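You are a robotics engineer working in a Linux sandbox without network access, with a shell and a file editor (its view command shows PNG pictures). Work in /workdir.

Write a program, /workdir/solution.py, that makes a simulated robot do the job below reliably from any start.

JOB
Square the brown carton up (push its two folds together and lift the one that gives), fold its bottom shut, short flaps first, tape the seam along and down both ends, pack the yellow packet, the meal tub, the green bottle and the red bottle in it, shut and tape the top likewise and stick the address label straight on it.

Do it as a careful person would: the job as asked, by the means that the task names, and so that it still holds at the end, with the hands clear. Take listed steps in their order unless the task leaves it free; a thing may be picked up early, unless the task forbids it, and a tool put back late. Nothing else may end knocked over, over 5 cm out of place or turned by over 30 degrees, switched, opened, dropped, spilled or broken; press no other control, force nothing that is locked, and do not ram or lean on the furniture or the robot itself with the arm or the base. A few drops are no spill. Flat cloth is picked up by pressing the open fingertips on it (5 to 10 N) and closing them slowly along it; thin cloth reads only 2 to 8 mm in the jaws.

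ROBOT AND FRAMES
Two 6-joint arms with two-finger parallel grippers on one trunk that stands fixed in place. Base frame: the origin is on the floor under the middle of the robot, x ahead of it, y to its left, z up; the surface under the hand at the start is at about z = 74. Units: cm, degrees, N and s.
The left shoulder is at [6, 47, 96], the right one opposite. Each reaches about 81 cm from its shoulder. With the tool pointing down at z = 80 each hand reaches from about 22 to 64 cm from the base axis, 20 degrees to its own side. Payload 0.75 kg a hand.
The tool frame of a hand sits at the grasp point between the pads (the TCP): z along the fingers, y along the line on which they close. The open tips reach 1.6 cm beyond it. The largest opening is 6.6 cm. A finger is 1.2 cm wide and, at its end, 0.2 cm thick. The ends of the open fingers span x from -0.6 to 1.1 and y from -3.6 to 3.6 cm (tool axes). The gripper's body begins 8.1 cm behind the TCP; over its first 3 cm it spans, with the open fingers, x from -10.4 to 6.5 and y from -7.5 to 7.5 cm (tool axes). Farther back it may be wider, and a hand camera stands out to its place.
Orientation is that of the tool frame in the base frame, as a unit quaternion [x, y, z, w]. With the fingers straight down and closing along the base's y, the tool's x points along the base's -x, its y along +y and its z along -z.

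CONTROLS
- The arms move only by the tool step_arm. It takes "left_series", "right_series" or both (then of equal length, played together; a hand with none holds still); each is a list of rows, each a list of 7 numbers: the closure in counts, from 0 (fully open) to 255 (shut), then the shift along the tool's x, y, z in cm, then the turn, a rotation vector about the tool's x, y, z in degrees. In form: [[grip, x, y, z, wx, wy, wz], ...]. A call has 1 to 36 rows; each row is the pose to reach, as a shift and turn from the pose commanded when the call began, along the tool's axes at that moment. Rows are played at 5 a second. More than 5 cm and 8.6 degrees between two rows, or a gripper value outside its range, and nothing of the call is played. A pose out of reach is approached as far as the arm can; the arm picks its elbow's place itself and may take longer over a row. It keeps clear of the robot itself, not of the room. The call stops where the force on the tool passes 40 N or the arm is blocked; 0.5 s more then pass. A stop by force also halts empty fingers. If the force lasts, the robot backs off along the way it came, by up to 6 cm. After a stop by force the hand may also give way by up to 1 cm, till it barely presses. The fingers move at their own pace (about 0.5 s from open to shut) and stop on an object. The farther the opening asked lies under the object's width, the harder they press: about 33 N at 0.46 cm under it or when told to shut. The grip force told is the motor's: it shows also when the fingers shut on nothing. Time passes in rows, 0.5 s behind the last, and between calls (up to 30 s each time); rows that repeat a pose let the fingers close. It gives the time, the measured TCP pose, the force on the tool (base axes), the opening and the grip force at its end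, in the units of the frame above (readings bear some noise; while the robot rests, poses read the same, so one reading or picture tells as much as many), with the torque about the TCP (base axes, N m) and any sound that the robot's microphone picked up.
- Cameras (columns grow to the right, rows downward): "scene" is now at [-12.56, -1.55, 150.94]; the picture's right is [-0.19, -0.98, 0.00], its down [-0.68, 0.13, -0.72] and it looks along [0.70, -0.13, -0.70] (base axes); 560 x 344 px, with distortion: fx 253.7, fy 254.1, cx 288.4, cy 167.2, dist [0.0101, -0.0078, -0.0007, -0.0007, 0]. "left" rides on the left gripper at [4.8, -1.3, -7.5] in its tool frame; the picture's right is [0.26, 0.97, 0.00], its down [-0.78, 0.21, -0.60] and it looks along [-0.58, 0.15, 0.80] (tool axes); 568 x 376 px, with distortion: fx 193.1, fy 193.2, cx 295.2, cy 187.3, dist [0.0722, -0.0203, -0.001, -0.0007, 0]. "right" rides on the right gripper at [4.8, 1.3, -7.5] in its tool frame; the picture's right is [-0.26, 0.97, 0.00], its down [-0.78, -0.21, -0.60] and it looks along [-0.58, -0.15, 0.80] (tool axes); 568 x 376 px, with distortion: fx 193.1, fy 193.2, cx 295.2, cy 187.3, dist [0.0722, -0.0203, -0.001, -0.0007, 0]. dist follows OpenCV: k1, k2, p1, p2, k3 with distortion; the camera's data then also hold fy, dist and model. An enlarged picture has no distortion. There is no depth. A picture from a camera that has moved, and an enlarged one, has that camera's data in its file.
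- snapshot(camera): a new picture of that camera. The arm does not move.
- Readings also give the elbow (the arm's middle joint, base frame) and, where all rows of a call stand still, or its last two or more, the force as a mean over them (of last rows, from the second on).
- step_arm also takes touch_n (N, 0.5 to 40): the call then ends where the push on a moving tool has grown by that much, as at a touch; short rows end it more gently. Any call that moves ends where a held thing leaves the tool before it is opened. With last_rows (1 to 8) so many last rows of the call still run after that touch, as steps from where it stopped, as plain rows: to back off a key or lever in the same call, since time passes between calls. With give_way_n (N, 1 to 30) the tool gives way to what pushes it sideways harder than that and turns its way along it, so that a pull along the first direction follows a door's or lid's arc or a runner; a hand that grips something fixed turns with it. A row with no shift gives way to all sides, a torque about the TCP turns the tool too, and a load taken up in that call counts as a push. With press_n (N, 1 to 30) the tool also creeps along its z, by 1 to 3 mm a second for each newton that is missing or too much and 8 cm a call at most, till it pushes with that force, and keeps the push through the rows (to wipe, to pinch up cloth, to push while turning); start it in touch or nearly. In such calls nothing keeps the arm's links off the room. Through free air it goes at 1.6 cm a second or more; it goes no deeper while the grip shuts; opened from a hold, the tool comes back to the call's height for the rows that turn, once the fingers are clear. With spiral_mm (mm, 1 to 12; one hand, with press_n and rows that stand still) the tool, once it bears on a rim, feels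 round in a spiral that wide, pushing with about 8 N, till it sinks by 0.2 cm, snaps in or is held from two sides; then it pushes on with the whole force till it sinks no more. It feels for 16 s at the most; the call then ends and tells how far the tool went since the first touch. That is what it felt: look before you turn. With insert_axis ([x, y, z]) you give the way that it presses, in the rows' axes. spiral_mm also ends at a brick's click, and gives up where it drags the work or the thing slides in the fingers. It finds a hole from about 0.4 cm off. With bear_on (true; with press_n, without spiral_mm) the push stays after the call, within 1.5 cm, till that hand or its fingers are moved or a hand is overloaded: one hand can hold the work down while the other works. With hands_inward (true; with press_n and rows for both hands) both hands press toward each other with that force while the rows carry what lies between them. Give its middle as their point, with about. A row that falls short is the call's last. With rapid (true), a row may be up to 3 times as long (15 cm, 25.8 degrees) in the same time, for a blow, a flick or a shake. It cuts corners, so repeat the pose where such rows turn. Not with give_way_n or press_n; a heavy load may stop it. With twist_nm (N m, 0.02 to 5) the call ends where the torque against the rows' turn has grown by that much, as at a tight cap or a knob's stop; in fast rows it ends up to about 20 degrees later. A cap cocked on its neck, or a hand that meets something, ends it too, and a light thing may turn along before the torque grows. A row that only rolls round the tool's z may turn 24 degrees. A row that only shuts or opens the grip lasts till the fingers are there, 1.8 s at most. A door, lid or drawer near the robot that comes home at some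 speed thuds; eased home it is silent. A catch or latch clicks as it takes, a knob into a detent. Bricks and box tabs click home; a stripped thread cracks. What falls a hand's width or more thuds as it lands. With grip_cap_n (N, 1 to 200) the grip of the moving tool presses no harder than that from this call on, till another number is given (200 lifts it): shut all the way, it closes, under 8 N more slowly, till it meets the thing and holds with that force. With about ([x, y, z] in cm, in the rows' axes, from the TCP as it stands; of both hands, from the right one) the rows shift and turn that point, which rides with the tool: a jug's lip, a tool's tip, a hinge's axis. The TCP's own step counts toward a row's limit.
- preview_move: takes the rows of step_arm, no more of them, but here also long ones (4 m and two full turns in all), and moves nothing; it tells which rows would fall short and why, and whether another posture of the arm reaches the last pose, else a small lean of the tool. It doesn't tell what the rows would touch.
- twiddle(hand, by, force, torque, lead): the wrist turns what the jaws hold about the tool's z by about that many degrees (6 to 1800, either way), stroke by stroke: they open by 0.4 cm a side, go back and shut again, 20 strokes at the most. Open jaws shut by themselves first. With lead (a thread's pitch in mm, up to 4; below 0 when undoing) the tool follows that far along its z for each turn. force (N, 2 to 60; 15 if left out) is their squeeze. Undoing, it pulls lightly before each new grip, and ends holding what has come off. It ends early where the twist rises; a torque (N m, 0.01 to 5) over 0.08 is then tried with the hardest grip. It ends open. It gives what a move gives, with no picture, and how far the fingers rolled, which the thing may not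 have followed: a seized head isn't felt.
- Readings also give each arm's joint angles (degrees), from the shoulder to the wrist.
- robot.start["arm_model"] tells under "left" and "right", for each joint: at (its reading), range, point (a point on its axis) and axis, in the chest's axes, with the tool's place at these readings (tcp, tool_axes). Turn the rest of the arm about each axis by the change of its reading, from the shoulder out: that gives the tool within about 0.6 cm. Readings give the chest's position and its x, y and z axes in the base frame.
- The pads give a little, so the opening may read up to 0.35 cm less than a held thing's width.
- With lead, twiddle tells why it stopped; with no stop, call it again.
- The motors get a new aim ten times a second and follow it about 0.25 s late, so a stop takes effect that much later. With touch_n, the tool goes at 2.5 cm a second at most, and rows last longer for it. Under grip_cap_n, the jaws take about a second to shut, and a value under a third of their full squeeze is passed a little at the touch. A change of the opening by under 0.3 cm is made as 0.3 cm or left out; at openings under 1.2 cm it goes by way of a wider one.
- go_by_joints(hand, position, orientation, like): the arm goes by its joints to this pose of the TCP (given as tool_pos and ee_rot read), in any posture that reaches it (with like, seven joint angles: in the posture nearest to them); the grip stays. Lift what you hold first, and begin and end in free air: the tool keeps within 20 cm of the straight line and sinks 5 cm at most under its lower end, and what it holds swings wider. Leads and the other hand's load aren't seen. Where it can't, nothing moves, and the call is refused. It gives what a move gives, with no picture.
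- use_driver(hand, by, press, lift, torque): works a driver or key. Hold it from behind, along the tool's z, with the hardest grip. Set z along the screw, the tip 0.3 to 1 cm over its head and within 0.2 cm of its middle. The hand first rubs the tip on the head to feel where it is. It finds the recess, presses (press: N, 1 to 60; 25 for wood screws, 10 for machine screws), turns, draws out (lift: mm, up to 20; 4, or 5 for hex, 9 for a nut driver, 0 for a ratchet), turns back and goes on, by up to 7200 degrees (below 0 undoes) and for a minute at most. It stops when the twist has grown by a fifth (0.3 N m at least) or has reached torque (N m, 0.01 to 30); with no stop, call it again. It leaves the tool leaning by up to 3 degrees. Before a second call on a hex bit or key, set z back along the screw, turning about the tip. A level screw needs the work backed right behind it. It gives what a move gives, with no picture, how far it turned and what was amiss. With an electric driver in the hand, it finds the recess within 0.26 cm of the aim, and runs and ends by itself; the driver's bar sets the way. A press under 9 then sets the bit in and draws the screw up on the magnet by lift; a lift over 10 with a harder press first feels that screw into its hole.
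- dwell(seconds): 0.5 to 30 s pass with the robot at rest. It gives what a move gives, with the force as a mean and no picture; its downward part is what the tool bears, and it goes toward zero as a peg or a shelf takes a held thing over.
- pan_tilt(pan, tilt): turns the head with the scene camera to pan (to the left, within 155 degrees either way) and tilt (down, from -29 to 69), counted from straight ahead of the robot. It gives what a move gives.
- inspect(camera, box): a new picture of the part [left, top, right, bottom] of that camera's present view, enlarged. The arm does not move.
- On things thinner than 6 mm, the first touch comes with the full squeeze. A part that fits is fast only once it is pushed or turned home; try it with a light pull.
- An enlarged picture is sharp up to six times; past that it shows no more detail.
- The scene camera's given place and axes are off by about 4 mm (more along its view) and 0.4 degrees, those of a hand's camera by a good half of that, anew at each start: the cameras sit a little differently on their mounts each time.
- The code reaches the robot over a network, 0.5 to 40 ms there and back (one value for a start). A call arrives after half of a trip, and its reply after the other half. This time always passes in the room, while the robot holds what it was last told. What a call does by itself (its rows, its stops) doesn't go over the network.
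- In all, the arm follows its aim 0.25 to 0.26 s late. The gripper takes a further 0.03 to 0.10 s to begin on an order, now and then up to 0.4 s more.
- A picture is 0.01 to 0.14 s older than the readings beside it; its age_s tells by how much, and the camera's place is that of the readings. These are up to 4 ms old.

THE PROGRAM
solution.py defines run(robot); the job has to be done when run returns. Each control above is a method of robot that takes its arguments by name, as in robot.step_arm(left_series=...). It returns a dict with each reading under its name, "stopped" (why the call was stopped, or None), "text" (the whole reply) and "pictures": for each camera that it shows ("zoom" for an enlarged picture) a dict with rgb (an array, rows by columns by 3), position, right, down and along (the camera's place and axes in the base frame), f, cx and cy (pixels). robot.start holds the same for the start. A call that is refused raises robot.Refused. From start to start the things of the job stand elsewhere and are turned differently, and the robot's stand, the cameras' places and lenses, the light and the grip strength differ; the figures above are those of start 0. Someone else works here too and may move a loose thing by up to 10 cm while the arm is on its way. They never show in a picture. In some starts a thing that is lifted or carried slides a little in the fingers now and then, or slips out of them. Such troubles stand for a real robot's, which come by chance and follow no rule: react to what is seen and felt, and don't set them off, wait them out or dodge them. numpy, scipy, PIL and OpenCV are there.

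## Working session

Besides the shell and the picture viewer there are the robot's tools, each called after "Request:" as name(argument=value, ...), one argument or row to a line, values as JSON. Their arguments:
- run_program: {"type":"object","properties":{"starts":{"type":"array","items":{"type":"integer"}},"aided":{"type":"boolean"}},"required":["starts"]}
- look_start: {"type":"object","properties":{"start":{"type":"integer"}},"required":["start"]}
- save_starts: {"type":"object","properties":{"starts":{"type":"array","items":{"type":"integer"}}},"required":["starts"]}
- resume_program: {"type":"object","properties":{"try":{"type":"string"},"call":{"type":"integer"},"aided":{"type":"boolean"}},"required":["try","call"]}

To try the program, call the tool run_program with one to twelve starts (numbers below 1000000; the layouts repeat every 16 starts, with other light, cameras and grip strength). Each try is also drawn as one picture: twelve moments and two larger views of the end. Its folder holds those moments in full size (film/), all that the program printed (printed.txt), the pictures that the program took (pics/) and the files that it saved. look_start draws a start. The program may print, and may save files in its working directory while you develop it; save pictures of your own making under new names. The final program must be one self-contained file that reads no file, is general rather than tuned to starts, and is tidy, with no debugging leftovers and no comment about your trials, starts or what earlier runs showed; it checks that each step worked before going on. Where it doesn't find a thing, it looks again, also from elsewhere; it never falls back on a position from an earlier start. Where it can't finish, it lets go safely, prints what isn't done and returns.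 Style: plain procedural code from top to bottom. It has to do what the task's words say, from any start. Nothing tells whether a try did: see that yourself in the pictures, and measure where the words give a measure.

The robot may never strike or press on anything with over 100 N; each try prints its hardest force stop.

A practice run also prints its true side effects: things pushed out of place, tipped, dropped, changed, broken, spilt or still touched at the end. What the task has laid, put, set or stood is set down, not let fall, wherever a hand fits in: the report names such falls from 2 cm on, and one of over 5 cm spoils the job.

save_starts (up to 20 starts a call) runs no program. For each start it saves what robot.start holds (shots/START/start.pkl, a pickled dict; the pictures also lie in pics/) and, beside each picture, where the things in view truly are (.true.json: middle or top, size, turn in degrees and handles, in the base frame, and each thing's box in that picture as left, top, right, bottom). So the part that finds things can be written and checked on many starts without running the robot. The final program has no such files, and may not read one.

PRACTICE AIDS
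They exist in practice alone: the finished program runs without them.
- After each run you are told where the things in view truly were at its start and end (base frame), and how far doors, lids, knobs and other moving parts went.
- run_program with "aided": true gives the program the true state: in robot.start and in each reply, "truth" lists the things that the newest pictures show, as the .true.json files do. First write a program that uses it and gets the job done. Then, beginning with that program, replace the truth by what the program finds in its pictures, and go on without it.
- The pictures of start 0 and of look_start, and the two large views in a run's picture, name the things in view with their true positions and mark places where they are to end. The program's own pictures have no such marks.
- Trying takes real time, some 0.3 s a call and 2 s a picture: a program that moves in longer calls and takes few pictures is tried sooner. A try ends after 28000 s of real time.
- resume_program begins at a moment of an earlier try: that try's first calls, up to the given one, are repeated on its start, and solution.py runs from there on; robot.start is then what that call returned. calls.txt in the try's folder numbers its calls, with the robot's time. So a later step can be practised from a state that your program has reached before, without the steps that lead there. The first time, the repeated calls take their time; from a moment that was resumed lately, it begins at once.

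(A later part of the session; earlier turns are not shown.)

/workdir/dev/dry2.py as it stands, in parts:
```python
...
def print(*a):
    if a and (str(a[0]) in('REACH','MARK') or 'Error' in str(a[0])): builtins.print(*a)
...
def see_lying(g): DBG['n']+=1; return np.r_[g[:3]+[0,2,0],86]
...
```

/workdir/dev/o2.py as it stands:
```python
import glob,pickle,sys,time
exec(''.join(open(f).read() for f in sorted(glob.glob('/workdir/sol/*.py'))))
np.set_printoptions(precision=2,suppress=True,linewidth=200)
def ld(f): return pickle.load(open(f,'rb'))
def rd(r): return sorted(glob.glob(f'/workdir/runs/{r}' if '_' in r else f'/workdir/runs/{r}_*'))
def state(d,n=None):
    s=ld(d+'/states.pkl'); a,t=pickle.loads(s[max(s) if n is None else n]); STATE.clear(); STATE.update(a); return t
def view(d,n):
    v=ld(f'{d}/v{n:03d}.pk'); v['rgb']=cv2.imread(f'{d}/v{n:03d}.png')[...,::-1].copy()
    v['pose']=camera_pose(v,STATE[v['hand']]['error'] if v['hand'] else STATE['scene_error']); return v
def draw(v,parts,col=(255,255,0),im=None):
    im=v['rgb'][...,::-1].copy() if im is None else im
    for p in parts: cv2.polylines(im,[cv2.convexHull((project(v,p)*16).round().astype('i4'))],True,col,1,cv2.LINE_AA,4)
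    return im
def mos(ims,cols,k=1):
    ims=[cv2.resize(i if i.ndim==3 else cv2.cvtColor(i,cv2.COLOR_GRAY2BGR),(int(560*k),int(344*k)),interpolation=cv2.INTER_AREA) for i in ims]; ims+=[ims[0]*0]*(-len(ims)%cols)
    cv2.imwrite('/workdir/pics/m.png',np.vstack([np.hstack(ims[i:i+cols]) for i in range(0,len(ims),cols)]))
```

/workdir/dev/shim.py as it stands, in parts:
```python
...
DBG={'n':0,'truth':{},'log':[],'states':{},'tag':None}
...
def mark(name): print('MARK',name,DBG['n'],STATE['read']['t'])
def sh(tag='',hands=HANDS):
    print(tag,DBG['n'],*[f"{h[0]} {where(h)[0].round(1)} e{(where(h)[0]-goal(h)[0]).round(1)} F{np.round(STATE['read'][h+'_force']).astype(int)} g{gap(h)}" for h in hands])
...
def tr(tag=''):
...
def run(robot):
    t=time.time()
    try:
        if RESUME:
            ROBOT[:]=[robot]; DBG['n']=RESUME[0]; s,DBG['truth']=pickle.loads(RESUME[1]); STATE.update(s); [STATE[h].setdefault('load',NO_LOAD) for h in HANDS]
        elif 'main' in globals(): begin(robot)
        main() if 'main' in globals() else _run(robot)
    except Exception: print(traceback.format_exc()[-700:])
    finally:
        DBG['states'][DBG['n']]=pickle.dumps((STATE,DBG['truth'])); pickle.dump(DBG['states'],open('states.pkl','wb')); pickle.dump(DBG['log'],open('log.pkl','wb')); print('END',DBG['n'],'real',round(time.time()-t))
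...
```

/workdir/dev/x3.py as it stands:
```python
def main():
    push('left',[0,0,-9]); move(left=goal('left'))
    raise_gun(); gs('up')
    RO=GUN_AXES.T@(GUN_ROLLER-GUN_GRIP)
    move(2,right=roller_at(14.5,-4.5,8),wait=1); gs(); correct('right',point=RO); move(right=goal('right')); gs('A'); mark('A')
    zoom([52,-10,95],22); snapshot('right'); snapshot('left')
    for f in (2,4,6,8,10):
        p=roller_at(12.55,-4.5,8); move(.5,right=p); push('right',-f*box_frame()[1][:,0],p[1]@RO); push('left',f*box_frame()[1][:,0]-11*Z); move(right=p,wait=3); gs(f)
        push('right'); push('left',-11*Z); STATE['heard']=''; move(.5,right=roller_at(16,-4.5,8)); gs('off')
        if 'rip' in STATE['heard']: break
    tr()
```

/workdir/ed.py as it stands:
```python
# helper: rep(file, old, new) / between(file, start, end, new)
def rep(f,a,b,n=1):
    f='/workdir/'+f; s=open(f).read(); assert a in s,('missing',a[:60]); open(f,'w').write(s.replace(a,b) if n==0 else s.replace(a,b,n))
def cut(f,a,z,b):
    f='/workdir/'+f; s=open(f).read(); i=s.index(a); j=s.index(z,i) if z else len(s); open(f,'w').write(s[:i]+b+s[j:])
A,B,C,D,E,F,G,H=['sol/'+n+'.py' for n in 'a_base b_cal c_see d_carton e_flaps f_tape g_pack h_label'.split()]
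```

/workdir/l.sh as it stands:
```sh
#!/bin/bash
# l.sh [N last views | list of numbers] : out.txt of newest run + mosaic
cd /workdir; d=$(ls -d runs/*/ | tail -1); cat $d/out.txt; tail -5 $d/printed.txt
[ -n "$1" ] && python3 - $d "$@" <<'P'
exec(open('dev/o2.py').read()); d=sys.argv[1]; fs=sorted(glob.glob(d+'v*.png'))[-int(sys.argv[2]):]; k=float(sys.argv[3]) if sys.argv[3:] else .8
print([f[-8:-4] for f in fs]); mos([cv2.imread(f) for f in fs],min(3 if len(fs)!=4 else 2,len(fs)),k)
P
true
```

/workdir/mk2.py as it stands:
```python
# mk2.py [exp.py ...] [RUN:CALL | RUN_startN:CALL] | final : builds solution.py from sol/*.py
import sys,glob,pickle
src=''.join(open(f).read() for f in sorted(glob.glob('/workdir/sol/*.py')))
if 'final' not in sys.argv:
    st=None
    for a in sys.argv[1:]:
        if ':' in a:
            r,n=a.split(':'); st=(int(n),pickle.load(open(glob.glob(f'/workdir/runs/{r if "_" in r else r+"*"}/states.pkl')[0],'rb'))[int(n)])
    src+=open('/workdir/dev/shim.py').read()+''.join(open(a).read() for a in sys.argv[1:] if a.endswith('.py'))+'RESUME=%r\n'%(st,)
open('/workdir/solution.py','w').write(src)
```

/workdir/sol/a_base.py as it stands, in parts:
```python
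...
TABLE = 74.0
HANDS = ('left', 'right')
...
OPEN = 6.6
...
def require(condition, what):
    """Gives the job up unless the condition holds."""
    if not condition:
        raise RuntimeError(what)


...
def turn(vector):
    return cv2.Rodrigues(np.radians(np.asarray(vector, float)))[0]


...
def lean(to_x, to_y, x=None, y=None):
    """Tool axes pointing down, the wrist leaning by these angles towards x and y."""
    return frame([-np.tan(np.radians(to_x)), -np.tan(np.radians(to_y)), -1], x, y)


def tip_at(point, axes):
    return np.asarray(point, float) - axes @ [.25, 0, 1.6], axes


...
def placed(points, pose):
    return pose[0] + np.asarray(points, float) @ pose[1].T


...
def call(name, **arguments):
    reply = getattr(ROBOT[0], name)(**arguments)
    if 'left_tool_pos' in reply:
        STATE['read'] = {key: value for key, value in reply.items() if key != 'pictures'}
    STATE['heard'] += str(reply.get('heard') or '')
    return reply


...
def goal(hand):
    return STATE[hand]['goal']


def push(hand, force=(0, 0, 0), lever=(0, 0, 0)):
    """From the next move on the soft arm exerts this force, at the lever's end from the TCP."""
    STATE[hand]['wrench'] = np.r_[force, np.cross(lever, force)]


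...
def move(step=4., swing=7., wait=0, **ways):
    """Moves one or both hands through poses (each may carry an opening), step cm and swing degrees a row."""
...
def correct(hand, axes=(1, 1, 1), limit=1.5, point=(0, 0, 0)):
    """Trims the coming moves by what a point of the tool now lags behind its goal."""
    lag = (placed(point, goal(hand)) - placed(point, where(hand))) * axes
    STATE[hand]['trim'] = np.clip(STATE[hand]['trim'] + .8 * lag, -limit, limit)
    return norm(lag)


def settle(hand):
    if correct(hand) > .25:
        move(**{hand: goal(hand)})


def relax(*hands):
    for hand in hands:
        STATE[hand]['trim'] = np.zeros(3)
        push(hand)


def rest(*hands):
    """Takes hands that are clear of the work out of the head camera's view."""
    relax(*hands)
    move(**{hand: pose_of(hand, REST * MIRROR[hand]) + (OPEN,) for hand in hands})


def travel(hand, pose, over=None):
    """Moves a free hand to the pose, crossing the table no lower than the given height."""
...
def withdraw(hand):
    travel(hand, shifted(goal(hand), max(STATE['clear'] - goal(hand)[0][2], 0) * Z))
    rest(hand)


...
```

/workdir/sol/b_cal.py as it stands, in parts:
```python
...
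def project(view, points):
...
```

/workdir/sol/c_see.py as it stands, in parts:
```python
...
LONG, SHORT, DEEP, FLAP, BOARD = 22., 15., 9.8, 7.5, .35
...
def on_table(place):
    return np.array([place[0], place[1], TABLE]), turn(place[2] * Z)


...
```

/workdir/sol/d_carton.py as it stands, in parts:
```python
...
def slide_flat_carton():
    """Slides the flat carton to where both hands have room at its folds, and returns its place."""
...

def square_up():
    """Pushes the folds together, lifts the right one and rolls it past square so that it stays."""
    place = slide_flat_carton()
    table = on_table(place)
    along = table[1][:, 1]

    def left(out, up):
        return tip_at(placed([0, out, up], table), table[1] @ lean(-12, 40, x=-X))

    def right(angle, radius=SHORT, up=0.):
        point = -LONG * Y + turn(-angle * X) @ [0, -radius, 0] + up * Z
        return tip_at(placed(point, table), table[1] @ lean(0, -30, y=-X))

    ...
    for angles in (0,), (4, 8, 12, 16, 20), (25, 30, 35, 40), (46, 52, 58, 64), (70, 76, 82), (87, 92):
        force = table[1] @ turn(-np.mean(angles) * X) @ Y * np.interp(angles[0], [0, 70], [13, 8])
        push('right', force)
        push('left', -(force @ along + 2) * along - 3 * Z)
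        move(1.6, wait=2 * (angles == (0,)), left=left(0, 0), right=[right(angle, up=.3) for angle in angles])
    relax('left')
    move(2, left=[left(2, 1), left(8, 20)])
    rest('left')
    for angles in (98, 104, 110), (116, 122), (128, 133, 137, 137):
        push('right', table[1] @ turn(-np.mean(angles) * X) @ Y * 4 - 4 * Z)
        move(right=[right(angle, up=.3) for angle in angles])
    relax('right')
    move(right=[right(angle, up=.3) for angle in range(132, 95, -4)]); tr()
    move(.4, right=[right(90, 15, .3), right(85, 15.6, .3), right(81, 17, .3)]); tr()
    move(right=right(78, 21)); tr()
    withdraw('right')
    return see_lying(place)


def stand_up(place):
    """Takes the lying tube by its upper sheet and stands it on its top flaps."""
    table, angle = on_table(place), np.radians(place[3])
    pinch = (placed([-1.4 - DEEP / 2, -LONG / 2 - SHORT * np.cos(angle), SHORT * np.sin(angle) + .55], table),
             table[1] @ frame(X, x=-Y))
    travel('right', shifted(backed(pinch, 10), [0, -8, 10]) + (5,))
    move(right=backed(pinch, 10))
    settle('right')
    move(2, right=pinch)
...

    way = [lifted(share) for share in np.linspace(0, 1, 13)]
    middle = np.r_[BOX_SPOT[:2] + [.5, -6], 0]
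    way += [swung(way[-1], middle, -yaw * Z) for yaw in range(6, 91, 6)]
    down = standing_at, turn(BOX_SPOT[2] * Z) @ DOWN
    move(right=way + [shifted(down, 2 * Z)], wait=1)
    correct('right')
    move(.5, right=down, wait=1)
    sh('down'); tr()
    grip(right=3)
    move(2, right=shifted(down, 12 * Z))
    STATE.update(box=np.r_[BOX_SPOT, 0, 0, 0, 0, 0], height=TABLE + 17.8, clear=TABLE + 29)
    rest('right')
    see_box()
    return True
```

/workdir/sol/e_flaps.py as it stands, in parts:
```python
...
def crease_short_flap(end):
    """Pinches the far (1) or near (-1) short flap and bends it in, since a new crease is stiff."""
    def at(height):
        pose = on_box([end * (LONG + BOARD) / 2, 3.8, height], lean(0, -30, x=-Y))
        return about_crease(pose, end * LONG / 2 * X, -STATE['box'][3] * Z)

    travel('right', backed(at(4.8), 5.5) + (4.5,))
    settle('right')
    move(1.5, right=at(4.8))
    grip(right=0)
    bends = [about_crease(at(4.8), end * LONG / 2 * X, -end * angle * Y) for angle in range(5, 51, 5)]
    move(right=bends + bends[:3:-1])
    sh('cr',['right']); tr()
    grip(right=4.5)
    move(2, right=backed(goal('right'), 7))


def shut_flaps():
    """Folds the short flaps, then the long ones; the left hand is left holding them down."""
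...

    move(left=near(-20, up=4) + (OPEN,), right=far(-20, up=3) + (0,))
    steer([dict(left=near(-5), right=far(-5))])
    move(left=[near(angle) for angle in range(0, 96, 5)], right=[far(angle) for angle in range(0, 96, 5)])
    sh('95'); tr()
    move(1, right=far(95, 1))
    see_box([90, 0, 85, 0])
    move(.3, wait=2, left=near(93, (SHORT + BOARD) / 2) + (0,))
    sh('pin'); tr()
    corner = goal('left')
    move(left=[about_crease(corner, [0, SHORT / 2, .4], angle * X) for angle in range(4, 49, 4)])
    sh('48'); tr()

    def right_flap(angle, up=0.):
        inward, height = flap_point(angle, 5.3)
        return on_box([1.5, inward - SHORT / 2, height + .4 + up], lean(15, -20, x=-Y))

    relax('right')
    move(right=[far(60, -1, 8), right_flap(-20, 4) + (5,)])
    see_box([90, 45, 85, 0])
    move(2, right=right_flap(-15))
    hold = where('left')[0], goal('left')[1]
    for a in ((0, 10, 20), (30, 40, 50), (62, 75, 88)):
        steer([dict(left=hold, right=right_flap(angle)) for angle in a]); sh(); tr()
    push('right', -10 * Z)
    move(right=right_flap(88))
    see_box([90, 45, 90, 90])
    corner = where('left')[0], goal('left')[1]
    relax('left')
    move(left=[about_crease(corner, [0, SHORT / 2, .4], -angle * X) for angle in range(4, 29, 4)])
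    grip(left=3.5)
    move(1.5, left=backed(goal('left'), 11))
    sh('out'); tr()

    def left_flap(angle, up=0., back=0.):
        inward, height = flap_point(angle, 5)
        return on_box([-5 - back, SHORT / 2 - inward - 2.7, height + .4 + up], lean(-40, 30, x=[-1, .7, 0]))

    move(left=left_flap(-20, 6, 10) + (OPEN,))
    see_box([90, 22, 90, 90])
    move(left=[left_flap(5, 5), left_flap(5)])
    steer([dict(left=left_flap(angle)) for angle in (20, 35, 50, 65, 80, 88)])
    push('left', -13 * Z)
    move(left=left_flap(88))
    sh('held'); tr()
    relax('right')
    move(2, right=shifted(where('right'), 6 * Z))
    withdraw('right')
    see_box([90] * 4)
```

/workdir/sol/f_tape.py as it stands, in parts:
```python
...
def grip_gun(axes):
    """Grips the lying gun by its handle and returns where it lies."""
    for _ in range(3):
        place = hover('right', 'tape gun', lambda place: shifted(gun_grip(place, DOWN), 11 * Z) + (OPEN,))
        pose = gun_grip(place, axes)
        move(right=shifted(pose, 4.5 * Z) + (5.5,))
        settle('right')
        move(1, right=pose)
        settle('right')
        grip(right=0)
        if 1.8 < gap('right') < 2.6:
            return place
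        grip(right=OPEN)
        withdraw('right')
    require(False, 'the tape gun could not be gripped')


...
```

View /workdir/pics/m.png

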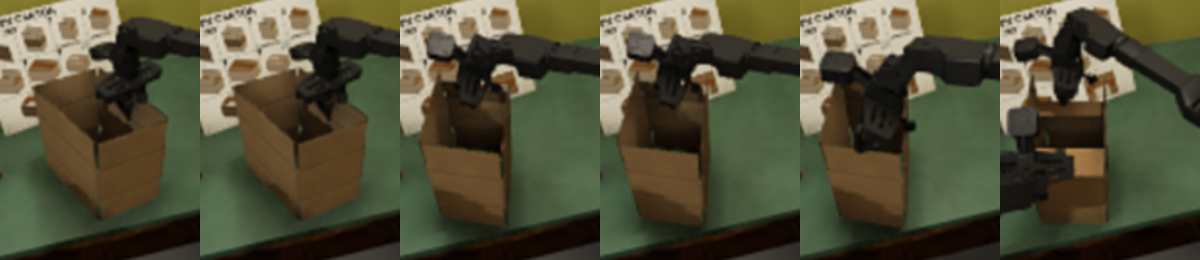

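```bash
cd /workdir
python3 - <<'E'
from ed import *
cut(D,"    move(right=[right(angle, up=.3) for angle in range(132","    withdraw('right')\n    return see","""    move(right=[right(angle, SHORT + (135 - angle) / 11, .3) for angle in range(132, 84, -2)]); tr()
""")
rep(D,"    sh('down'); tr()\n","    tr()\n")
rep(E,"    corner = goal('left')\n","    corner = goal('left')\n    push('left', -5 * Z)\n")
rep(E,"push('right', -10 * Z)","push('right', -7 * Z)"); rep(E,"push('left', -13 * Z)","push('left', -9 * Z)")
rep(E,"    sh('cr',['right']); tr()\n",""); rep(E,"; sh(); tr()",""); rep(E,"    sh('out'); tr()\n",""); rep(E,"    sh('pin'); tr()\n","")
rep('dev/x3.py',"    push('left',[0,0,-9]); move(left=goal('left'))\n","    p=square_up(); stand_up(p); mark('up'); shut_flaps(); mark('shut')\n")
E
python3 mk2.py dev/x3.py 051:59
```

```text
(no output)
```

Request:
resume_program(
  try="051_start0",
  call=59,
  aided=true,
)

```text
start 0: the program ran to its end; ended at 263 s after 98 calls; force stops 1, the hardest at 42 N; side effects: order right bottom is still touched; picture: runs/055_start0/film.png
truly, at the start (base frame, cm): yellow packet middle [48.5, 30.7, 75.7], turned -106.0 degrees; brown carton inside top [42.3, -5.0, 81.8], turned -105.0 degrees; meal tub middle [40.2, 18.0, 76.2], turned 96.0 degrees; green bottle middle [47.9, 21.9, 78.2], turned -126.0 degrees; red bottle middle [52.5, 12.1, 78.2], turned -118.0 degrees; address label middle [62.0, 21.0, 81.5], turned -93.0 degrees; brown carton back bottom flap middle [34.1, -18.2, 75.1], turned to 0.0 degrees (shut 90.0, open 0.0); brown carton front bottom flap middle [38.1, -3.8, 74.2], turned to 0.0 degrees (shut 90.0, open 0.0); brown carton back wall middle [42.9, -20.7,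 75.1], turned to 178.0 degrees (shut 90.0, open 0.0); brown carton left bottom flap middle [39.4, -0.5, 74.8], turned to 0.0 degrees (shut 90.0, open 0.0); brown carton left wall middle [47.8, -2.8, 74.8], turned to 2.0 degrees (shut 90.0, open 0.0); brown carton back top flap middle [51.7, -23.1, 75.1], turned to 0.0 degrees (shut 90.0, open 0.0); brown carton front top flap middle [55.7, -8.6, 74.2], turned to 0.0 degrees (shut 90.0, open 0.0); brown carton left top flap middle [56.2, -5.1, 74.8], turned to 0.0 degrees (shut 90.0, open 0.0); label feeder middle [64.5, 20.8, 77.7], turned -93.0 degrees
truly, at the end (base frame, cm): brown carton middle [46.1, -1.5, 86.9], turned -178.0 degrees; yellow packet middle [48.5, 30.7, 75.7], turned -106.0 degrees; brown carton inside top [46.4, -9.1, 91.6], turned -178.0 degrees; meal tub middle [40.2, 18.0, 76.2], turned 96.0 degrees; green bottle middle [47.9, 21.9, 78.2], turned -126.0 degrees; red bottle middle [52.5, 12.1, 78.2], turned -118.0 degrees; address label middle [62.0, 21.0, 81.5], turned -93.0 degrees; brown carton front bottom flap middle [46.1, -1.4, 96.0], turned to -1.3 degrees (shut 90.0, open 0.0); brown carton right bottom flap middle [38.7, -9.6, 91.2], turned to 100.0 degrees (shut 90.0, open 0.0); brown carton right wall middle [35.0, -9.6, 86.9], turned to 87.8 degrees (shut 90.0, open 0.0); brown carton left bottom flap middle [54.4, -8.7, 94.3], turned to 48.9 degrees (shut 90.0, open 0.0); brown carton front top flap middle [46.1, -1.5, 77.8], turned to 0.4 degrees (shut 90.0, open 0.0); brown carton back bottom flap middle [46.2, -16.9, 96.0], turned to -1.2 degrees (shut 90.0, open 0.0); brown carton right top flap middle [35.0, -9.6, 78.1], turned to 1.0 degrees (shut 90.0, open 0.0); brown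 carton back wall middle [46.2, -16.8, 86.9], turned to 92.2 degrees (shut 90.0, open 0.0); brown carton left wall middle [57.3, -8.7, 86.9], turned to 87.8 degrees (shut 90.0, open 0.0)
truly, parts that move: brown carton back bottom flap turns from 90 (shut) to 0 (open) degrees: 0 at the start, -12.7 to 1.3 on the way, -1.2 at the end; brown carton front bottom flap turns from 90 (shut) to 0 (open) degrees: 0 at the start, -5 to 12.1 on the way, -1.3 at the end; brown carton back wall turns from 90 (shut) to 0 (open) degrees: 178 at the start, 45 to 178 on the way, 92.2 at the end; brown carton left bottom flap turns from 90 (shut) to 0 (open) degrees: 0 at the start, -0.8 to 93.1 on the way, 48.9 at the end; brown carton left wall turns from 90 (shut) to 0 (open) degrees: 2 at the start, 2 to 135 on the way, 87.8 at the end; brown carton back top flap turns from 90 (shut) to 0 (open) degrees: 0 at the start, -2.6 to 16.4 on the way, 4.5 at the end; brown carton front top flap turns from 90 (shut) to 0 (open) degrees: 0 at the start, -1.7 to 1.3 on the way, 0.4 at the end; brown carton left top flap turns from 90 (shut) to 0 (open) degrees: 0 at the start, 0 to 0 on the way, -0 at the end
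```

```bash
cd /workdir && ./l.sh 3
```

```text
 84 lw=75 ton [44.2, -13.0, 74.2] y-89 t0
 95 lw=75 ton [47.1, -1.8, 87.0] y173 t89
see [44.3 -9.  -6.9 16.9][-6  0  2  0] err[-0.  -0.   0.1] 99 ton [47.0, -1.8, 86.9] y173 t90
MARK up 99 172.4
see [ 44.6  -7.7 -17.9   9.8][18 -1  7  1] err[-0.1  0.   0.1] 109 ton [48.0, -0.8, 86.9] y162 t90
see [ 44.6  -8.9 -18.3  10.3][-2  0 22  0] err[ 0.1  0.  -0.3] 119 ton [47.9, -2.1, 86.9] y162 t90
MARK creased 119 211.2
95 122 l [39.1 -1.9 95.7] e[ 0.  -0.9  3.2] F[-3  1 18] g6.56 r [ 53.6 -11.3  95.5] e[ 2.3 -2.1  2.5] F[ 7 -3 12] g0.0
 122 bb=-12 fb=-5 lb=43 lw=81 rb=62 ton [47.8, -2.5, 86.9] y161 t90
see [ 43.9  -9.5 -19.4   6.2][90 -1 70 10] err[-0.   0.1 -0.4] 124 bb=-8 fb=-2 lb=50 lw=85 rb=71 ton [47.1, -2.6, 86.9] y161 t90
48 126 l [36.3 -3.1 94.7] e[-2.8 -3.   2. ] F[-9  7 17] g1.49 r [ 52.1 -11.2  95.5] e[ 1.1 -1.   2.5] F[ 3 -2 12] g0.0
 126 fb=9 lb=57 lw=92 rb=96 ton [43.4, -3.0, 88.1] y175 t95
see [ 44.3 -10.7  -0.1  -6.4][100  27  90  -9] err[ 1.  -0.3  4.9] 128 fb=9 lb=57 lw=92 rb=96 ton [43.6, -2.8, 88.8] y175 t97
STOP 135 ['shut_flaps:842', 'steer:305'] row 2 (right hand): the force on the tool passed its limit at 42 N (the reading
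see [ 48.9  -9.4  45.5 -12.2][91 37 91 73] err[ 3.8 -1.1 44.5] 140 fb=10 lb=60 lw=92 rb=95 ton [44.6, -0.8, 89.5] y-179 t101
REACH left 144 shut_flaps:856 [-84.  61.  19.  62.  98. -71.] 62.8
SHORT 144 ['shut_flaps:856']  row 8 (row 8: the arm is stretched; short by 0.8 cm and 6.0 degrees)
see [ 48.3 -10.3  65.9 -17.3][92 11 91 80] err[ 2.8 -1.4 60.9] 145 bt=3 lb=87 lw=88 rb=59 ton [45.0, -1.4, 89.1] y-175 t99
REACH left 146 shut_flaps:858 [-76.  56.  19.  47. 103. -81.] 71.9
SHORT 146 ['shut_flaps:858']  row 3 (row 3: the arm is stretched; short by 2.9 cm and 7.0 degrees)
REACH left 147 steer:305 [-71.  61.  19.  46. 105. -91.] 74.6
REACH left 148 steer:305 [-70.  62.  19.  46. 104. -91.] 75.4
REACH left 149 steer:305 [-69.  63.  19.  46. 103. -91.] 76.0
REACH left 150 steer:305 [-69.  64.  19.  46. 102. -92.] 76.2
REACH left 151 steer:305 [-69.  65.  19.  46. 101. -92.] 76.2
REACH left 152 steer:305 [-69.  66.  19.  46. 100. -93.] 76.0
REACH left 153 shut_flaps:861 [-69.  66.  19.  46. 100. -93.] 76.0
held 153 l [39.5 -1.  93.5] e[-6.1 14.5 -0.2] F[ 0 -1  3] g6.59 r [ 45.2 -12.4  92.4] e[-1.1  0.8 -1.5] F[ 0 -1  8] g4.94
 153 bb=-3 bt=15 lb=85 lw=87 rb=101 ton [45.5, -1.6, 87.6] y-176 t94
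see [ 47.9  -9.3  56.6 -19.9][90 25 88 91] err[ 1.7 -0.1 54.6] 157 lb=48 lw=87 rb=100 ton [46.1, -1.5, 86.9] y-178 t90
) else _run(robot)
    ~~~~^^
  File "solution.py", line 1007, in main
    p=square_up(); stand_up(p); mark('up'); shut_flaps(); mark('shut')
                                            ~~~~~~~~~~^^
  File "solution.py", line 866, in shut_flaps
    see_box([90] * 4)
    ~~~~~~~^^^^^^^^^^
  File "solution.py", line 994, in see_box
    try: return _see_box(*a,**k)
                ~~~~~~~~^^^^^^^^
  File "solution.py", line 659, in see_box
    require(score > .3, 'the carton is not standing as it should')
    ~~~~~~~^^^^^^^^^^^^^^^^^^^^^^^^^^^^^^^^^^^^^^^^^^^^^^^^^^^^^^^
  File "solution.py", line 35, in require
    raise RuntimeError(what)
RuntimeError: the carton is not standing as it should

END 157 real 337
['v140', 'v145', 'v157']
```

View /workdir/pics/m.png

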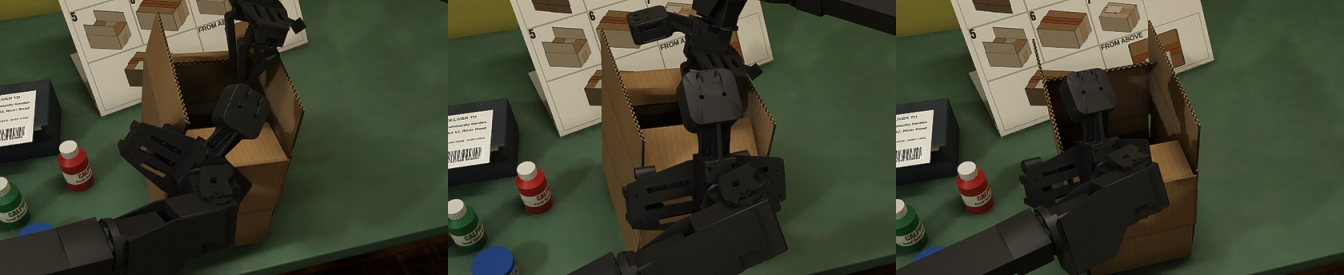

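```bash
cd /workdir && cp sol/d_carton.py /tmp/d.bak && python3 - <<'E'
from ed import *
cut(D,"    for angles in (98, 104, 110)","    withdraw('right')\n    return see",'''    for wait in (0,0,0,20,0):
      for angles in (98, 104, 110), (116, 122), (128, 133, 137, 137):
        push('right', table[1] @ turn(-np.mean(angles) * X) @ Y * 4 - 5 * Z)
        move(right=[right(angle, up=.3) for angle in angles])
      if wait: call('dwell',seconds=wait)
      tr('max')
      move(right=[right(angle, up=.3) for angle in range(132,95,-3)]); tr()
      push('right',-3*Z); move(.2,right=right(90,up=.3)); tr()
      relax('right'); move(.2,right=right(90,17,up=.3)); tr('rest')
      e=DBG['truth']['brown carton']; table=on_table([place[0],e['centre'][1]+11,e['yaw']+90]); a=DBG['truth']['brown carton left wall']['now']
      move(right=[right(a-8,17,.3),right(a-8,15.3,.3)]); settle('right'); push('right',3*Y); move(.5,right=right(a+2,15,.3)); push('right',-6*Z); move(1,right=right(92,15,.3))
''')
E
cat > dev/x2.py <<'E'
def main():
    p=square_up()
E
python3 mk2.py dev/x2.py 051:59; cp /tmp/d.bak sol/d_carton.py
```

```text
(no output)
```

Request:
resume_program(
  try="051_start0",
  call=59,
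  aided=true,
)

```text
start 0: the program ran to its end; ended at 232 s after 73 calls; force stops 0; side effects: none; picture: runs/056_start0/film.png
truly, at the start (base frame, cm): yellow packet middle [48.5, 30.7, 75.7], turned -106.0 degrees; brown carton inside top [42.3, -5.0, 81.8], turned -105.0 degrees; meal tub middle [40.2, 18.0, 76.2], turned 96.0 degrees; green bottle middle [47.9, 21.9, 78.2], turned -126.0 degrees; red bottle middle [52.5, 12.1, 78.2], turned -118.0 degrees; address label middle [62.0, 21.0, 81.5], turned -93.0 degrees; brown carton back bottom flap middle [34.1, -18.2, 75.1], turned to 0.0 degrees (shut 90.0, open 0.0); brown carton front bottom flap middle [38.1, -3.8, 74.2], turned to 0.0 degrees (shut 90.0, open 0.0); brown carton back wall middle [42.9, -20.7, 75.1], turned to 178.0 degrees (shut 90.0, open 0.0); brown carton left bottom flap middle [39.4, -0.5, 74.8], turned to 0.0 degrees (shut 90.0, open 0.0); brown carton left wall middle [47.8, -2.8, 74.8], turned to 2.0 degrees (shut 90.0, open 0.0); brown carton back top flap middle [51.7, -23.1, 75.1], turned to 0.0 degrees (shut 90.0, open 0.0); brown carton front top flap middle [55.7, -8.6, 74.2], turned to 0.0 degrees (shut 90.0, open 0.0); brown carton left top flap middle [56.2, -5.1, 74.8], turned to 0.0 degrees (shut 90.0, open 0.0); label feeder middle [64.5, 20.8, 77.7], turned -93.0 degrees
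truly, at the end (base frame, cm): brown carton middle [45.4, -12.6, 74.2], turned -87.0 degrees; yellow packet middle [48.5, 30.7, 75.7], turned -106.0 degrees; meal tub middle [40.2, 18.0, 76.2], turned 96.0 degrees; green bottle middle [47.9, 21.9, 78.2], turned -126.0 degrees; red bottle middle [52.5, 12.1, 78.2], turned -118.0 degrees; address label middle [62.0, 21.0, 81.5], turned -93.0 degrees; red tape gun middle [48.8, -66.0, 76.9], turned -10.0 degrees; brown carton right bottom flap middle [37.2, -23.8, 81.8], turned to 0.0 degrees (shut 90.0, open 0.0); brown carton right wall middle [45.9, -23.4, 81.9], turned to 92.6 degrees (shut 90.0, open 0.0); brown carton back bottom flap middle [36.3, -12.3, 89.5], turned to 0.0 degrees (shut 90.0, open 0.0); brown carton right top flap middle [54.6, -23.0, 81.8], turned to 0.0 degrees (shut 90.0, open 0.0)
truly, parts that move: brown carton back bottom flap turns from 90 (shut) to 0 (open) degrees: 0 at the start, 0 to 0 on the way, 0 at the end; brown carton front bottom flap turns from 90 (shut) to 0 (open) degrees: 0 at the start, 0 to 0.1 on the way, 0.1 at the end; brown carton back wall turns from 90 (shut) to 0 (open) degrees: 178 at the start, 45 to 178 on the way, 84 at the end; brown carton left bottom flap turns from 90 (shut) to 0 (open) degrees: 0 at the start, 0 to 0 on the way, -0 at the end; brown carton left wall turns from 90 (shut) to 0 (open) degrees: 2 at the start, 2 to 135 on the way, 96 at the end; brown carton back top flap turns from 90 (shut) to 0 (open) degrees: 0 at the start, 0 to 0 on the way, 0 at the end; brown carton front top flap turns from 90 (shut) to 0 (open) degrees: 0 at the start, 0 to 0.4 on the way, 0.3 at the end; brown carton left top flap turns from 90 (shut) to 0 (open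) degrees: 0 at the start, 0 to 0 on the way, -0 at the end
```

```bash
cd /workdir && ./l.sh; grep -h "rel\|later\|^[0-9][0-9]* [0-9]" runs/022_*/out.txt runs/023_*/out.txt | cut -c1-80 | head -16
```

```text
max 83 lw=135 ton [44.5, -17.7, 74.2] y-88 t0
 84 lw=92 ton [44.5, -17.4, 74.2] y-88 t0
 85 lw=88 ton [44.5, -17.3, 74.2] y-88 t0
rest 86 lw=77 ton [44.4, -16.9, 74.2] y-89 t0
max 93 lw=135 ton [44.7, -16.1, 74.2] y-88 t0
 94 lw=93 ton [44.6, -15.9, 74.2] y-88 t0
 95 lw=89 ton [44.6, -15.8, 74.2] y-89 t0
rest 96 lw=82 ton [44.6, -15.7, 74.2] y-89 t0
max 103 lw=135 ton [44.7, -14.9, 74.2] y-88 t0
 104 lw=93 ton [44.7, -14.8, 74.2] y-88 t0
 105 lw=89 ton [44.7, -14.7, 74.2] y-89 t0
rest 106 lw=85 ton [44.7, -14.7, 74.2] y-89 t0
max 113 lw=135 ton [45.1, -13.6, 74.2] y-88 t0
 114 lw=93 ton [45.0, -13.5, 74.2] y-88 t0
 115 lw=92 ton [45.0, -13.5, 74.2] y-88 t0
rest 116 lw=92 ton [45.0, -13.5, 74.2] y-88 t0
max 122 lw=135 ton [45.4, -12.7, 74.2] y-87 t0
 123 lw=93 ton [45.4, -12.6, 74.2] y-88 t0
 124 lw=92 ton [45.4, -12.6, 74.2] y-88 t0
rest 125 lw=92 ton [45.4, -12.6, 74.2] y-88 t0
END 132 real 262
45 63 bb=-2 bw=97 fb=0 lb=23 lt=0 lw=83 rb=40 rt=0 rw=83 ton [35.2, -10.7, 86.9]
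rel 64 bb=-1 bw=97 fb=0 lb=8 lt=0 lw=82 rb=17 rt=0 rw=82 ton [34.7, -10.9, 86.9]
90 65 bb=-1 bw=92 fb=-1 lb=81 lt=0 lw=87 rb=81 rt=0 rw=87 ton [35.3, -11.8, 86.9
rel 66 bb=-1 bw=93 fb=-1 lb=41 lt=0 lw=86 rb=40 rt=0 rw=86 ton [34.2, -12.0, 86.
120 67 bb=-1 bw=92 fb=-1 lb=129 lt=0 lw=87 rb=106 rt=0 rw=87 ton [34.6, -12.2, 8
rel 69 bb=-1 bw=92 fb=-1 lb=66 lt=0 lw=87 rb=54 rt=0 rw=87 ton [34.2, -12.0, 86.
140 70 bb=0 bw=92 fb=-1 lb=131 lt=0 lw=87 rb=124 rt=0 rw=87 ton [34.0, -11.6, 87
rel 71 bb=0 bw=92 fb=-1 lb=72 lt=0 lw=87 rb=64 rt=0 rw=87 ton [33.9, -11.4, 86.9
later 72 bb=0 bw=92 fb=-1 lb=72 lt=0 lw=87 rb=64 rt=0 rw=87 ton [33.9, -11.4, 86
rel 65 bb=-1 bt=1 bw=95 fb=0 ft=0 lb=5 lt=0 lw=84 rb=30 rw=84 ton [34.8, -16.6, 
30 71 bb=1 bt=-1 bw=79 fb=-3 ft=1 lb=5 lw=100 rb=30 rt=0 rw=100 ton [33.9, -17.9
60 72 bb=1 bt=-3 bw=83 fb=-1 ft=8 lb=5 lw=96 rb=30 rt=0 rw=96 ton [33.0, -18.0, 
90 73 bb=2 bt=-2 bw=85 fb=0 ft=1 lb=5 lw=94 rb=30 rt=0 rw=94 ton [32.6, -17.6, 8
98 75 bb=2 bt=0 bw=86 fb=0 ft=0 lb=5 lw=93 rb=30 rw=93 ton [33.2, -17.3, 86.9] y
rel 76 bb=2 bt=-1 bw=87 fb=1 ft=0 lb=5 lw=92 rb=30 rw=92 ton [34.1, -17.0, 88.2]
rel 80 bb=2 bt=-1 bw=87 fb=1 ft=0 lb=5 lw=92 rb=30 rt=0 rw=92 ton [34.1, -16.9, 
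```

```bash
cd /workdir
python3 - <<'E'
from ed import *
cut(D,"def square_up","def stand_up",'''def right_fold(place, angle, radius=SHORT, up=.3):
    """Right fingertips in the right fold, with the wall under it at this angle."""
    point = -LONG * Y + turn(-angle * X) @ [0, -radius, 0] + up * Z
    return tip_at(placed(point, on_table(place)), turn(place[2] * Z) @ lean(0, -30, y=-X))


def roll_fold(place, angles, inward, down, **left):
    """Takes the right fold through the angles, pressing along its wall and downward."""
    force = turn(place[2] * Z) @ turn(-np.mean(angles) * X) @ Y * inward - down * Z
    push('right', force)
    if left:
        push('left', -1.1 * force * [1, 1, 0] - [0, 1, 3])
    move(1.6, right=[right_fold(place, angle) for angle in angles], **left)


def open_carton(place):
    """Pushes the two folds together and lifts the right one until the walls stand upright."""
    def left(out, up):
        return tip_at(placed([0, out, up], on_table(place)), turn(place[2] * Z) @ lean(-12, 40, x=-X))

    move(left=[left(0, 18) + (0,), left(1.5, 3)],
         right=[right_fold(place, 0, 17, 18) + (OPEN,), right_fold(place, 0, 17, 3)])
    for hand in HANDS:
        correct(hand)
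    move(1, left=left(1.5, 0), right=right_fold(place, 0, 17, .1))
    for angles in (0, 0, 0), (4, 8, 12, 16, 20), (25, 30, 35, 40), (46, 52, 58, 64), (70, 76, 82), (87, 92):
        roll_fold(place, angles, np.interp(angles[0], [0, 70], [13, 8]), 0, left=left(0, 0))
    relax('left')
    move(2, left=[left(2, 1), left(8, 20)])
    rest('left')


def overbend_walls(place, seconds):
    """Holds the walls far past square for a while, since the creases spring back, and lets them go."""
    for angles in (98, 104, 110), (116, 122), (128, 133, 137):
        roll_fold(place, angles, 4, 5)
    call('dwell', seconds=seconds)
    roll_fold(place, range(132, 99, -3), 3, 5)
    roll_fold(place, range(99, 93, -1), 3, 0)
    relax('right')
    move(.3, right=right_fold(place, 92, 17))
    move(right=right_fold(place, 80, 21))
    rest('right')


def square_up():
    """Turns the flat carton into a square tube that lies on its side, and returns its place."""
    place = slide_flat_carton()
    open_carton(place)
    seconds = 24
    for _ in range(4):
        overbend_walls(place, seconds)
        place = see_lying(place)
        tr(place)
        if place[3] > 88.5:
            break
        require(place[3] > 20, 'the carton did not open')
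        seconds = float(np.clip(3 * (91 - place[3]), 5, 25))
        travel('right', right_fold(place, place[3] - 10, 18), TABLE + 22)
        move(1, right=right_fold(place, place[3] - 10, 15.2))
        settle('right')
        for angle in np.arange(place[3] - 6, 93, 6):
            roll_fold(place, angle + np.arange(3) * 2, 7 * (angle > place[3]), 0)
    return place


''')
E
python3 mk2.py dev/x3.py 051:59
```

```text
(no output)
```

Request:
resume_program(
  try="051_start0",
  call=59,
  aided=true,
)

```text
start 0: the program ran to its end; ended at 339 s after 130 calls; force stops 0; side effects: order back bottom is still touched; order front bottom is still touched; order gun is still touched; order gun does not stay where it was left; picture: runs/057_start0/film.png
truly, at the start (base frame, cm): yellow packet middle [48.5, 30.7, 75.7], turned -106.0 degrees; brown carton inside top [42.3, -5.0, 81.8], turned -105.0 degrees; meal tub middle [40.2, 18.0, 76.2], turned 96.0 degrees; green bottle middle [47.9, 21.9, 78.2], turned -126.0 degrees; red bottle middle [52.5, 12.1, 78.2], turned -118.0 degrees; address label middle [62.0, 21.0, 81.5], turned -93.0 degrees; brown carton back bottom flap middle [34.1, -18.2, 75.1], turned to 0.0 degrees (shut 90.0, open 0.0); brown carton front bottom flap middle [38.1, -3.8, 74.2], turned to 0.0 degrees (shut 90.0, open 0.0); brown carton back wall middle [42.9, -20.7, 75.1], turned to 178.0 degrees (shut 90.0, open 0.0); brown carton left bottom flap middle [39.4, -0.5, 74.8], turned to 0.0 degrees (shut 90.0, open 0.0); brown carton left wall middle [47.8, -2.8, 74.8], turned to 2.0 degrees (shut 90.0, open 0.0); brown carton back top flap middle [51.7, -23.1, 75.1], turned to 0.0 degrees (shut 90.0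, open 0.0); brown carton front top flap middle [55.7, -8.6, 74.2], turned to 0.0 degrees (shut 90.0, open 0.0); brown carton left top flap middle [56.2, -5.1, 74.8], turned to 0.0 degrees (shut 90.0, open 0.0); label feeder middle [64.5, 20.8, 77.7], turned -93.0 degrees
truly, at the end (base frame, cm): brown carton middle [42.6, 0.2, 86.9], turned 178.0 degrees; yellow packet middle [48.5, 30.7, 75.7], turned -106.0 degrees; brown carton inside top [42.4, -7.5, 91.6], turned 178.0 degrees; meal tub middle [40.2, 18.0, 76.2], turned 96.0 degrees; green bottle middle [47.9, 21.9, 78.2], turned -126.0 degrees; red bottle middle [52.5, 12.1, 78.2], turned -118.0 degrees; address label middle [62.0, 21.0, 81.5], turned -93.0 degrees; brown carton right bottom flap middle [34.7, -7.4, 91.8], turned to 90.0 degrees (shut 90.0, open 0.0); brown carton back bottom flap middle [41.6, -11.3, 92.2], turned to 90.3 degrees (shut 90.0, open 0.0); brown carton front bottom flap middle [42.5, -3.7, 92.2], turned to 90.3 degrees (shut 90.0, open 0.0); red tape gun middle [62.5, -8.6, 101.1], turned 30.0 degrees; brown carton right wall middle [30.9, -7.2, 86.9], turned to 87.4 degrees (shut 90.0, open 0.0); brown carton back wall middle [41.5, -15.2, 86.9], turned to 92.6 degrees (shut 90.0, open 0.0); brown carton left bottom flap middle [49.4, -7.6, 91.8], turned to 90.0 degrees (shut 90.0, open 0.0); brown carton right top flap middle [30.9, -7.1, 78.1], turned to 0.0 degrees (shut 90.0, open 0.0); brown carton left wall middle [53.2, -7.9, 86.9], turned to 87.4 degrees (shut 90.0, open 0.0)
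truly, parts that move: brown carton back bottom flap turns from 90 (shut) to 0 (open) degrees: 0 at the start, 0 to 90.3 on the way, 90.3 at the end; brown carton front bottom flap turns from 90 (shut) to 0 (open) degrees: 0 at the start, -0.1 to 90.3 on the way, 90.3 at the end; brown carton back wall turns from 90 (shut) to 0 (open) degrees: 178 at the start, 45 to 178 on the way, 92.6 at the end; brown carton left bottom flap turns from 90 (shut) to 0 (open) degrees: 0 at the start, -0.1 to 90 on the way, 90 at the end; brown carton left wall turns from 90 (shut) to 0 (open) degrees: 2 at the start, 2 to 135 on the way, 87.4 at the end; brown carton back top flap turns from 90 (shut) to 0 (open) degrees: 0 at the start, 0 to 2.6 on the way, 2.2 at the end; brown carton front top flap turns from 90 (shut) to 0 (open) degrees: 0 at the start, -0.4 to 3 on the way, 2.2 at the end; brown carton left top flap turns from 90 (shut) to 0 (open) degrees: 0 at the start, 0 to 0 on the way, -0 at the end
```

```bash
cd /workdir && sed -i 's/print(traceback.format_exc()\[-700:\])/print("Error",[f"{f.name}:{f.lineno}" for f in traceback.extract_tb(__import__("sys").exc_info()[2])][2:],traceback.format_exc().splitlines()[-1])/' dev/shim.py && ./l.sh 3
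```

```text
[44.42 -6.55  1.28 93.4 ] 90 ton [44.7, -17.5, 74.2] y-89 t0
 98 lw=88 ton [43.8, -0.7, 87.0] y173 t90
see [42.6 -8.4 -7.5 -0.6][-2  1 21  1] err[-0.1 -0.1 -0.5] 102 ton [43.8, -0.7, 86.9] y173 t90
MARK up 102 197.2
see [42.7 -8.8 -6.8 -3.6][19  0  6  1] err[ 0.1 -0.1  0.2] 111 ton [43.6, -1.0, 86.9] y173 t90
see [42.9 -7.6 -3.5  0.7][20  1 31  0] err[-0.2  0.1  0.5] 121 ton [43.7, 0.0, 86.9] y176 t90
MARK creased 121 236.7
REACH right 122 shut_flaps:852 [ 30.  53.  19.  30.  86. -53.] 61.3
REACH right 123 steer:305 [ 30.  54.  19.  30.  86. -53.] 60.8
95 124 l [36.1 -1.3 93.3] e[0.5 0.1 0.7] F[ 1 -2  7] g6.59 r [49.5 -6.1 94.8] e[-0.   0.1  1.8] F[6 6 6] g0.0
 124 ft=3 lb=76 lw=88 rb=93 ton [43.7, 0.1, 86.9] y176 t90
see [42.9 -7.9 -4.7  1.8][90  2 89  0] err[-0.1  0.1 -0.1] 126 lb=83 lw=88 rb=93
48 128 l [35.5 -0.8 93.4] e[-0.3 -0.7  0.7] F[-2  8 11] g0.35 r [49.2 -6.8 94.2] e[-0.3  0.4  1.1] F[2 2 2] g0.0
 128 fb=40 ft=2 lb=88 lw=87 rb=90
see [42.9 -7.8 -4.3  4.2][90 47 91  0] err[ 0.5 -0.1 -0.3] 130 fb=44 lb=88 lw=87 rb=89 ton [43.3, -0.1, 87.2] y176 t90
see [43.  -7.5 -3.3  4.9][90 47 90 90] err[ 0.3  0.  -0.3] 142 bb=90 fb=45 lb=90 lw=87 rb=90 ton [43.4, 0.1, 87.0] y177 t90
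see [42.6 -7.7 -3.4  3.4][90 23 90 90] err[-0.1 -0.  -0.4] 147 bb=90 fb=20 lb=90 lw=87 rb=90 ton [43.5, -0.1, 86.9] y177 t90
held 155 l [36.2 -7.3 94. ] e[-0.6 -0.3  0.3] F[ 1 -4 18] g6.59 r [ 44.7 -10.2  94.6] e[0.1 0.3 0.7] F[ 7  2 18] g5.02
 155 bb=90 bt=2 fb=90 lb=90 lw=87 rb=90 ton [43.4, -0.1, 86.9] y177 t90
see [42.6 -7.7 -2.9  3.5][87 35 91 90] err[-0.1  0.1  0.1] 159 bb=90 bt=2 fb=90 lb=90 lw=87 rb=90 ton [43.4, -0.1, 86.9] y177 t90
MARK shut 159 287.9
hover 163 tape gun [ 48.9 -66.1  -9.9] err [ 0.1 -0.1] 0
REACH right 166 grip_gun:922 [-31.  28. 119.  43.  13. -62.] 35.9
REACH right 167 grip_gun:924 [-31.  28. 119.  43.  13. -62.] 35.9
REACH right 168 raise_gun:961 [-31.  28. 119.  42.  13. -60.] 35.9
up 169 rol [ 16.2 -14.1  -2.2] phi 8 inh [0.5 0.4 0. ] t 94 box [ 0.1 -0.1 -0.1] F [-12  -3  -7] T 0.1 g 2.19 
 170 rol [14.5 -0.3 -3.7] phi 8 inh [0.5 0.4 0. ] t 94 box [ 0.1 -0.1 -0.1] F [-14  -7  -7] T 0.12 g 2.19 
A 171 rol [14.9 -0.3 -4.2] phi 8 inh [ 0.5  0.4 -0. ] t 93 box [ 0.1 -0.1 -0.1] F [ 1  0 -1] T 0.22 g 2.19 
MARK A 171 312.2
2 176 rol [12.2 -0.4 -5.4] phi 6 inh [ 0.5  0.5 -0. ] t 93 box [ 0.1 -0.1 -0.1] F [17  8 -4] T -0.46 g 2.19 
off 177 rol [16.2 -0.2 -4.2] phi 8 inh [0.5 0.4 0. ] t 94 box [ 0.1 -0.1 -0.1] F [-15  -8  -7] T 0.06 g 2.19 
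4 179 rol [11.6 -0.6 -5.3] phi 5 inh [ 0.5  0.5 -0.1] t 94 box [ 0.1 -0.1 -0.1] F [ 9  3 -8] T -0.86 g 2.19 
off 180 rol [16.3 -0.2 -4.4] phi 8 inh [ 0.6  0.4 -0.1] t 94 box [ 0.1 -0.1 -0.1] F [-3 -2 -3] T 0.12 g 2.19 
6 182 rol [10.9 -0.4 -5.4] phi 4 inh [ 0.5  0.6 -0. ] t 94 box [ 0.1 -0.1 -0.1] F [18  7 -4] T -1.21 g 2.24 
off 183 rol [16.2 -0.1 -4.3] phi 8 inh [ 0.6  0.4 -0.1] t 95 box [ 0.1 -0.1 -0.1] F [-16  -7  -8] T 0.06 g 2.19 
8 185 rol [ 9.4 -0.3 -5.2] phi 1 inh [ 0.4  1.1 -0.2] t 94 box [ 0.1 -0.1 -0.1] F [16  6 -6] T -0.85 g 2.35 
off 186 rol [16.3 -0.2 -4.3] phi 8 inh [ 1.   0.6 -0.2] t 96 box [ 0.1 -0.1 -0.1] F [-17  -7  -7] T 0.05 g 2.19 
10 188 rol [ 8.7 -0.3 -5.3] phi -1 inh [ 0.7  1.2 -0.3] t 95 box [-0.5  0.2  0.9] F [13  4 -6] T -1.25 g 2.32 
off 189 rol [16.2 -0.1 -4.3] phi 8 inh [ 1.2  0.6 -0.3] t 96 box [-0.5  0.2  0.9] F [-15  -7  -7] T 0.05 g 2.16 
 189 bb=90 fb=90 lb=90 lw=87 rb=90 ton [42.6, 0.2, 86.9] y178 t90
END 189 real 494
['v172', 'v173', 'v174']
```

View /workdir/pics/m.png

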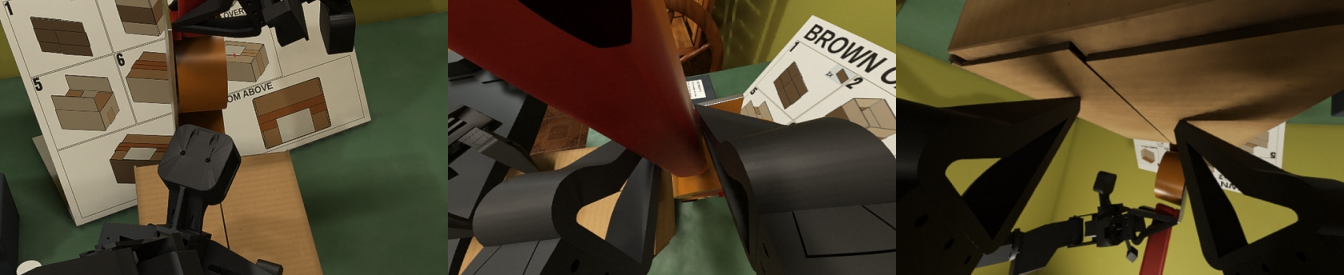

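```bash
cd /workdir && python3 - <<'E'
exec(open('dev/o2.py').read())
d=rd('057')[0]; state(d); v=view(d,163)
# rectified top view of the gun at z=79.3
pl=[48.8,-66,-10]; g=np.stack(np.meshgrid(np.arange(-6,18,.04),np.arange(8,-8,-.04)),-1); P=placed(np.dstack([g,np.full(g.shape[:2],5.2)]),on_table(pl))
a=cv2.remap(v['rgb'][...,::-1],project(v,P).astype('f4'),None,cv2.INTER_CUBIC)
ims=[a,cv2.imread('runs/048_start6/a0.png'),cv2.imread('runs/049_start6/a0.png'),cv2.imread('runs/050_start0/v005.png')]
print([i is None for i in ims]); mos([np.uint8(255*(i/255)**.7) for i in ims if i is not None],2)
print([f for f in glob.glob('runs/00*/*.png') if 'film' not in f][:60])
E
```

```text
[False, False, False, False]
['runs/008_start6/a1.png', 'runs/008_start6/a3.png', 'runs/008_start6/a2.png', 'runs/008_start6/a4.png', 'runs/007_start10/left08.png', 'runs/007_start10/right10.png', 'runs/007_start10/right05.png', 'runs/007_start10/left00.png', 'runs/007_start10/left01.png', 'runs/007_start10/right11.png', 'runs/007_start10/left05.png', 'runs/007_start10/left03.png', 'runs/007_start10/right02.png', 'runs/007_start10/sc.png', 'runs/007_start10/left06.png', 'runs/007_start10/right08.png', 'runs/007_start10/right04.png', 'runs/007_start10/right07.png', 'runs/007_start10/left09.png', 'runs/007_start10/left10.png', 'runs/007_start10/right01.png', 'runs/007_start10/right00.png', 'runs/007_start10/right09.png', 'runs/007_start10/left07.png', 'runs/007_start10/left04.png', 'runs/007_start10/right03.png', 'runs/007_start10/right06.png', 'runs/007_start10/sz.png', 'runs/007_start10/left11.png', 'runs/007_start10/left02.png', 'runs/007_start14/left08.png', 'runs/007_start14/right10.png', 'runs/007_start14/right05.png', 'runs/007_start14/left00.png', 'runs/007_start14/left01.png', 'runs/007_start14/right11.png',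 'runs/007_start14/left05.png', 'runs/007_start14/left03.png', 'runs/007_start14/right02.png', 'runs/007_start14/sc.png', 'runs/007_start14/left06.png', 'runs/007_start14/right08.png', 'runs/007_start14/right04.png', 'runs/007_start14/right07.png', 'runs/007_start14/left09.png', 'runs/007_start14/left10.png', 'runs/007_start14/right01.png', 'runs/007_start14/right00.png', 'runs/007_start14/right09.png', 'runs/007_start14/left07.png', 'runs/007_start14/left04.png', 'runs/007_start14/right03.png', 'runs/007_start14/right06.png', 'runs/007_start14/sz.png', 'runs/007_start14/left11.png', 'runs/007_start14/left02.png', 'runs/005_start6/k1.png', 'runs/005_start6/h3.png', 'runs/005_start6/k3.png', 'runs/005_start6/s0.png']
```

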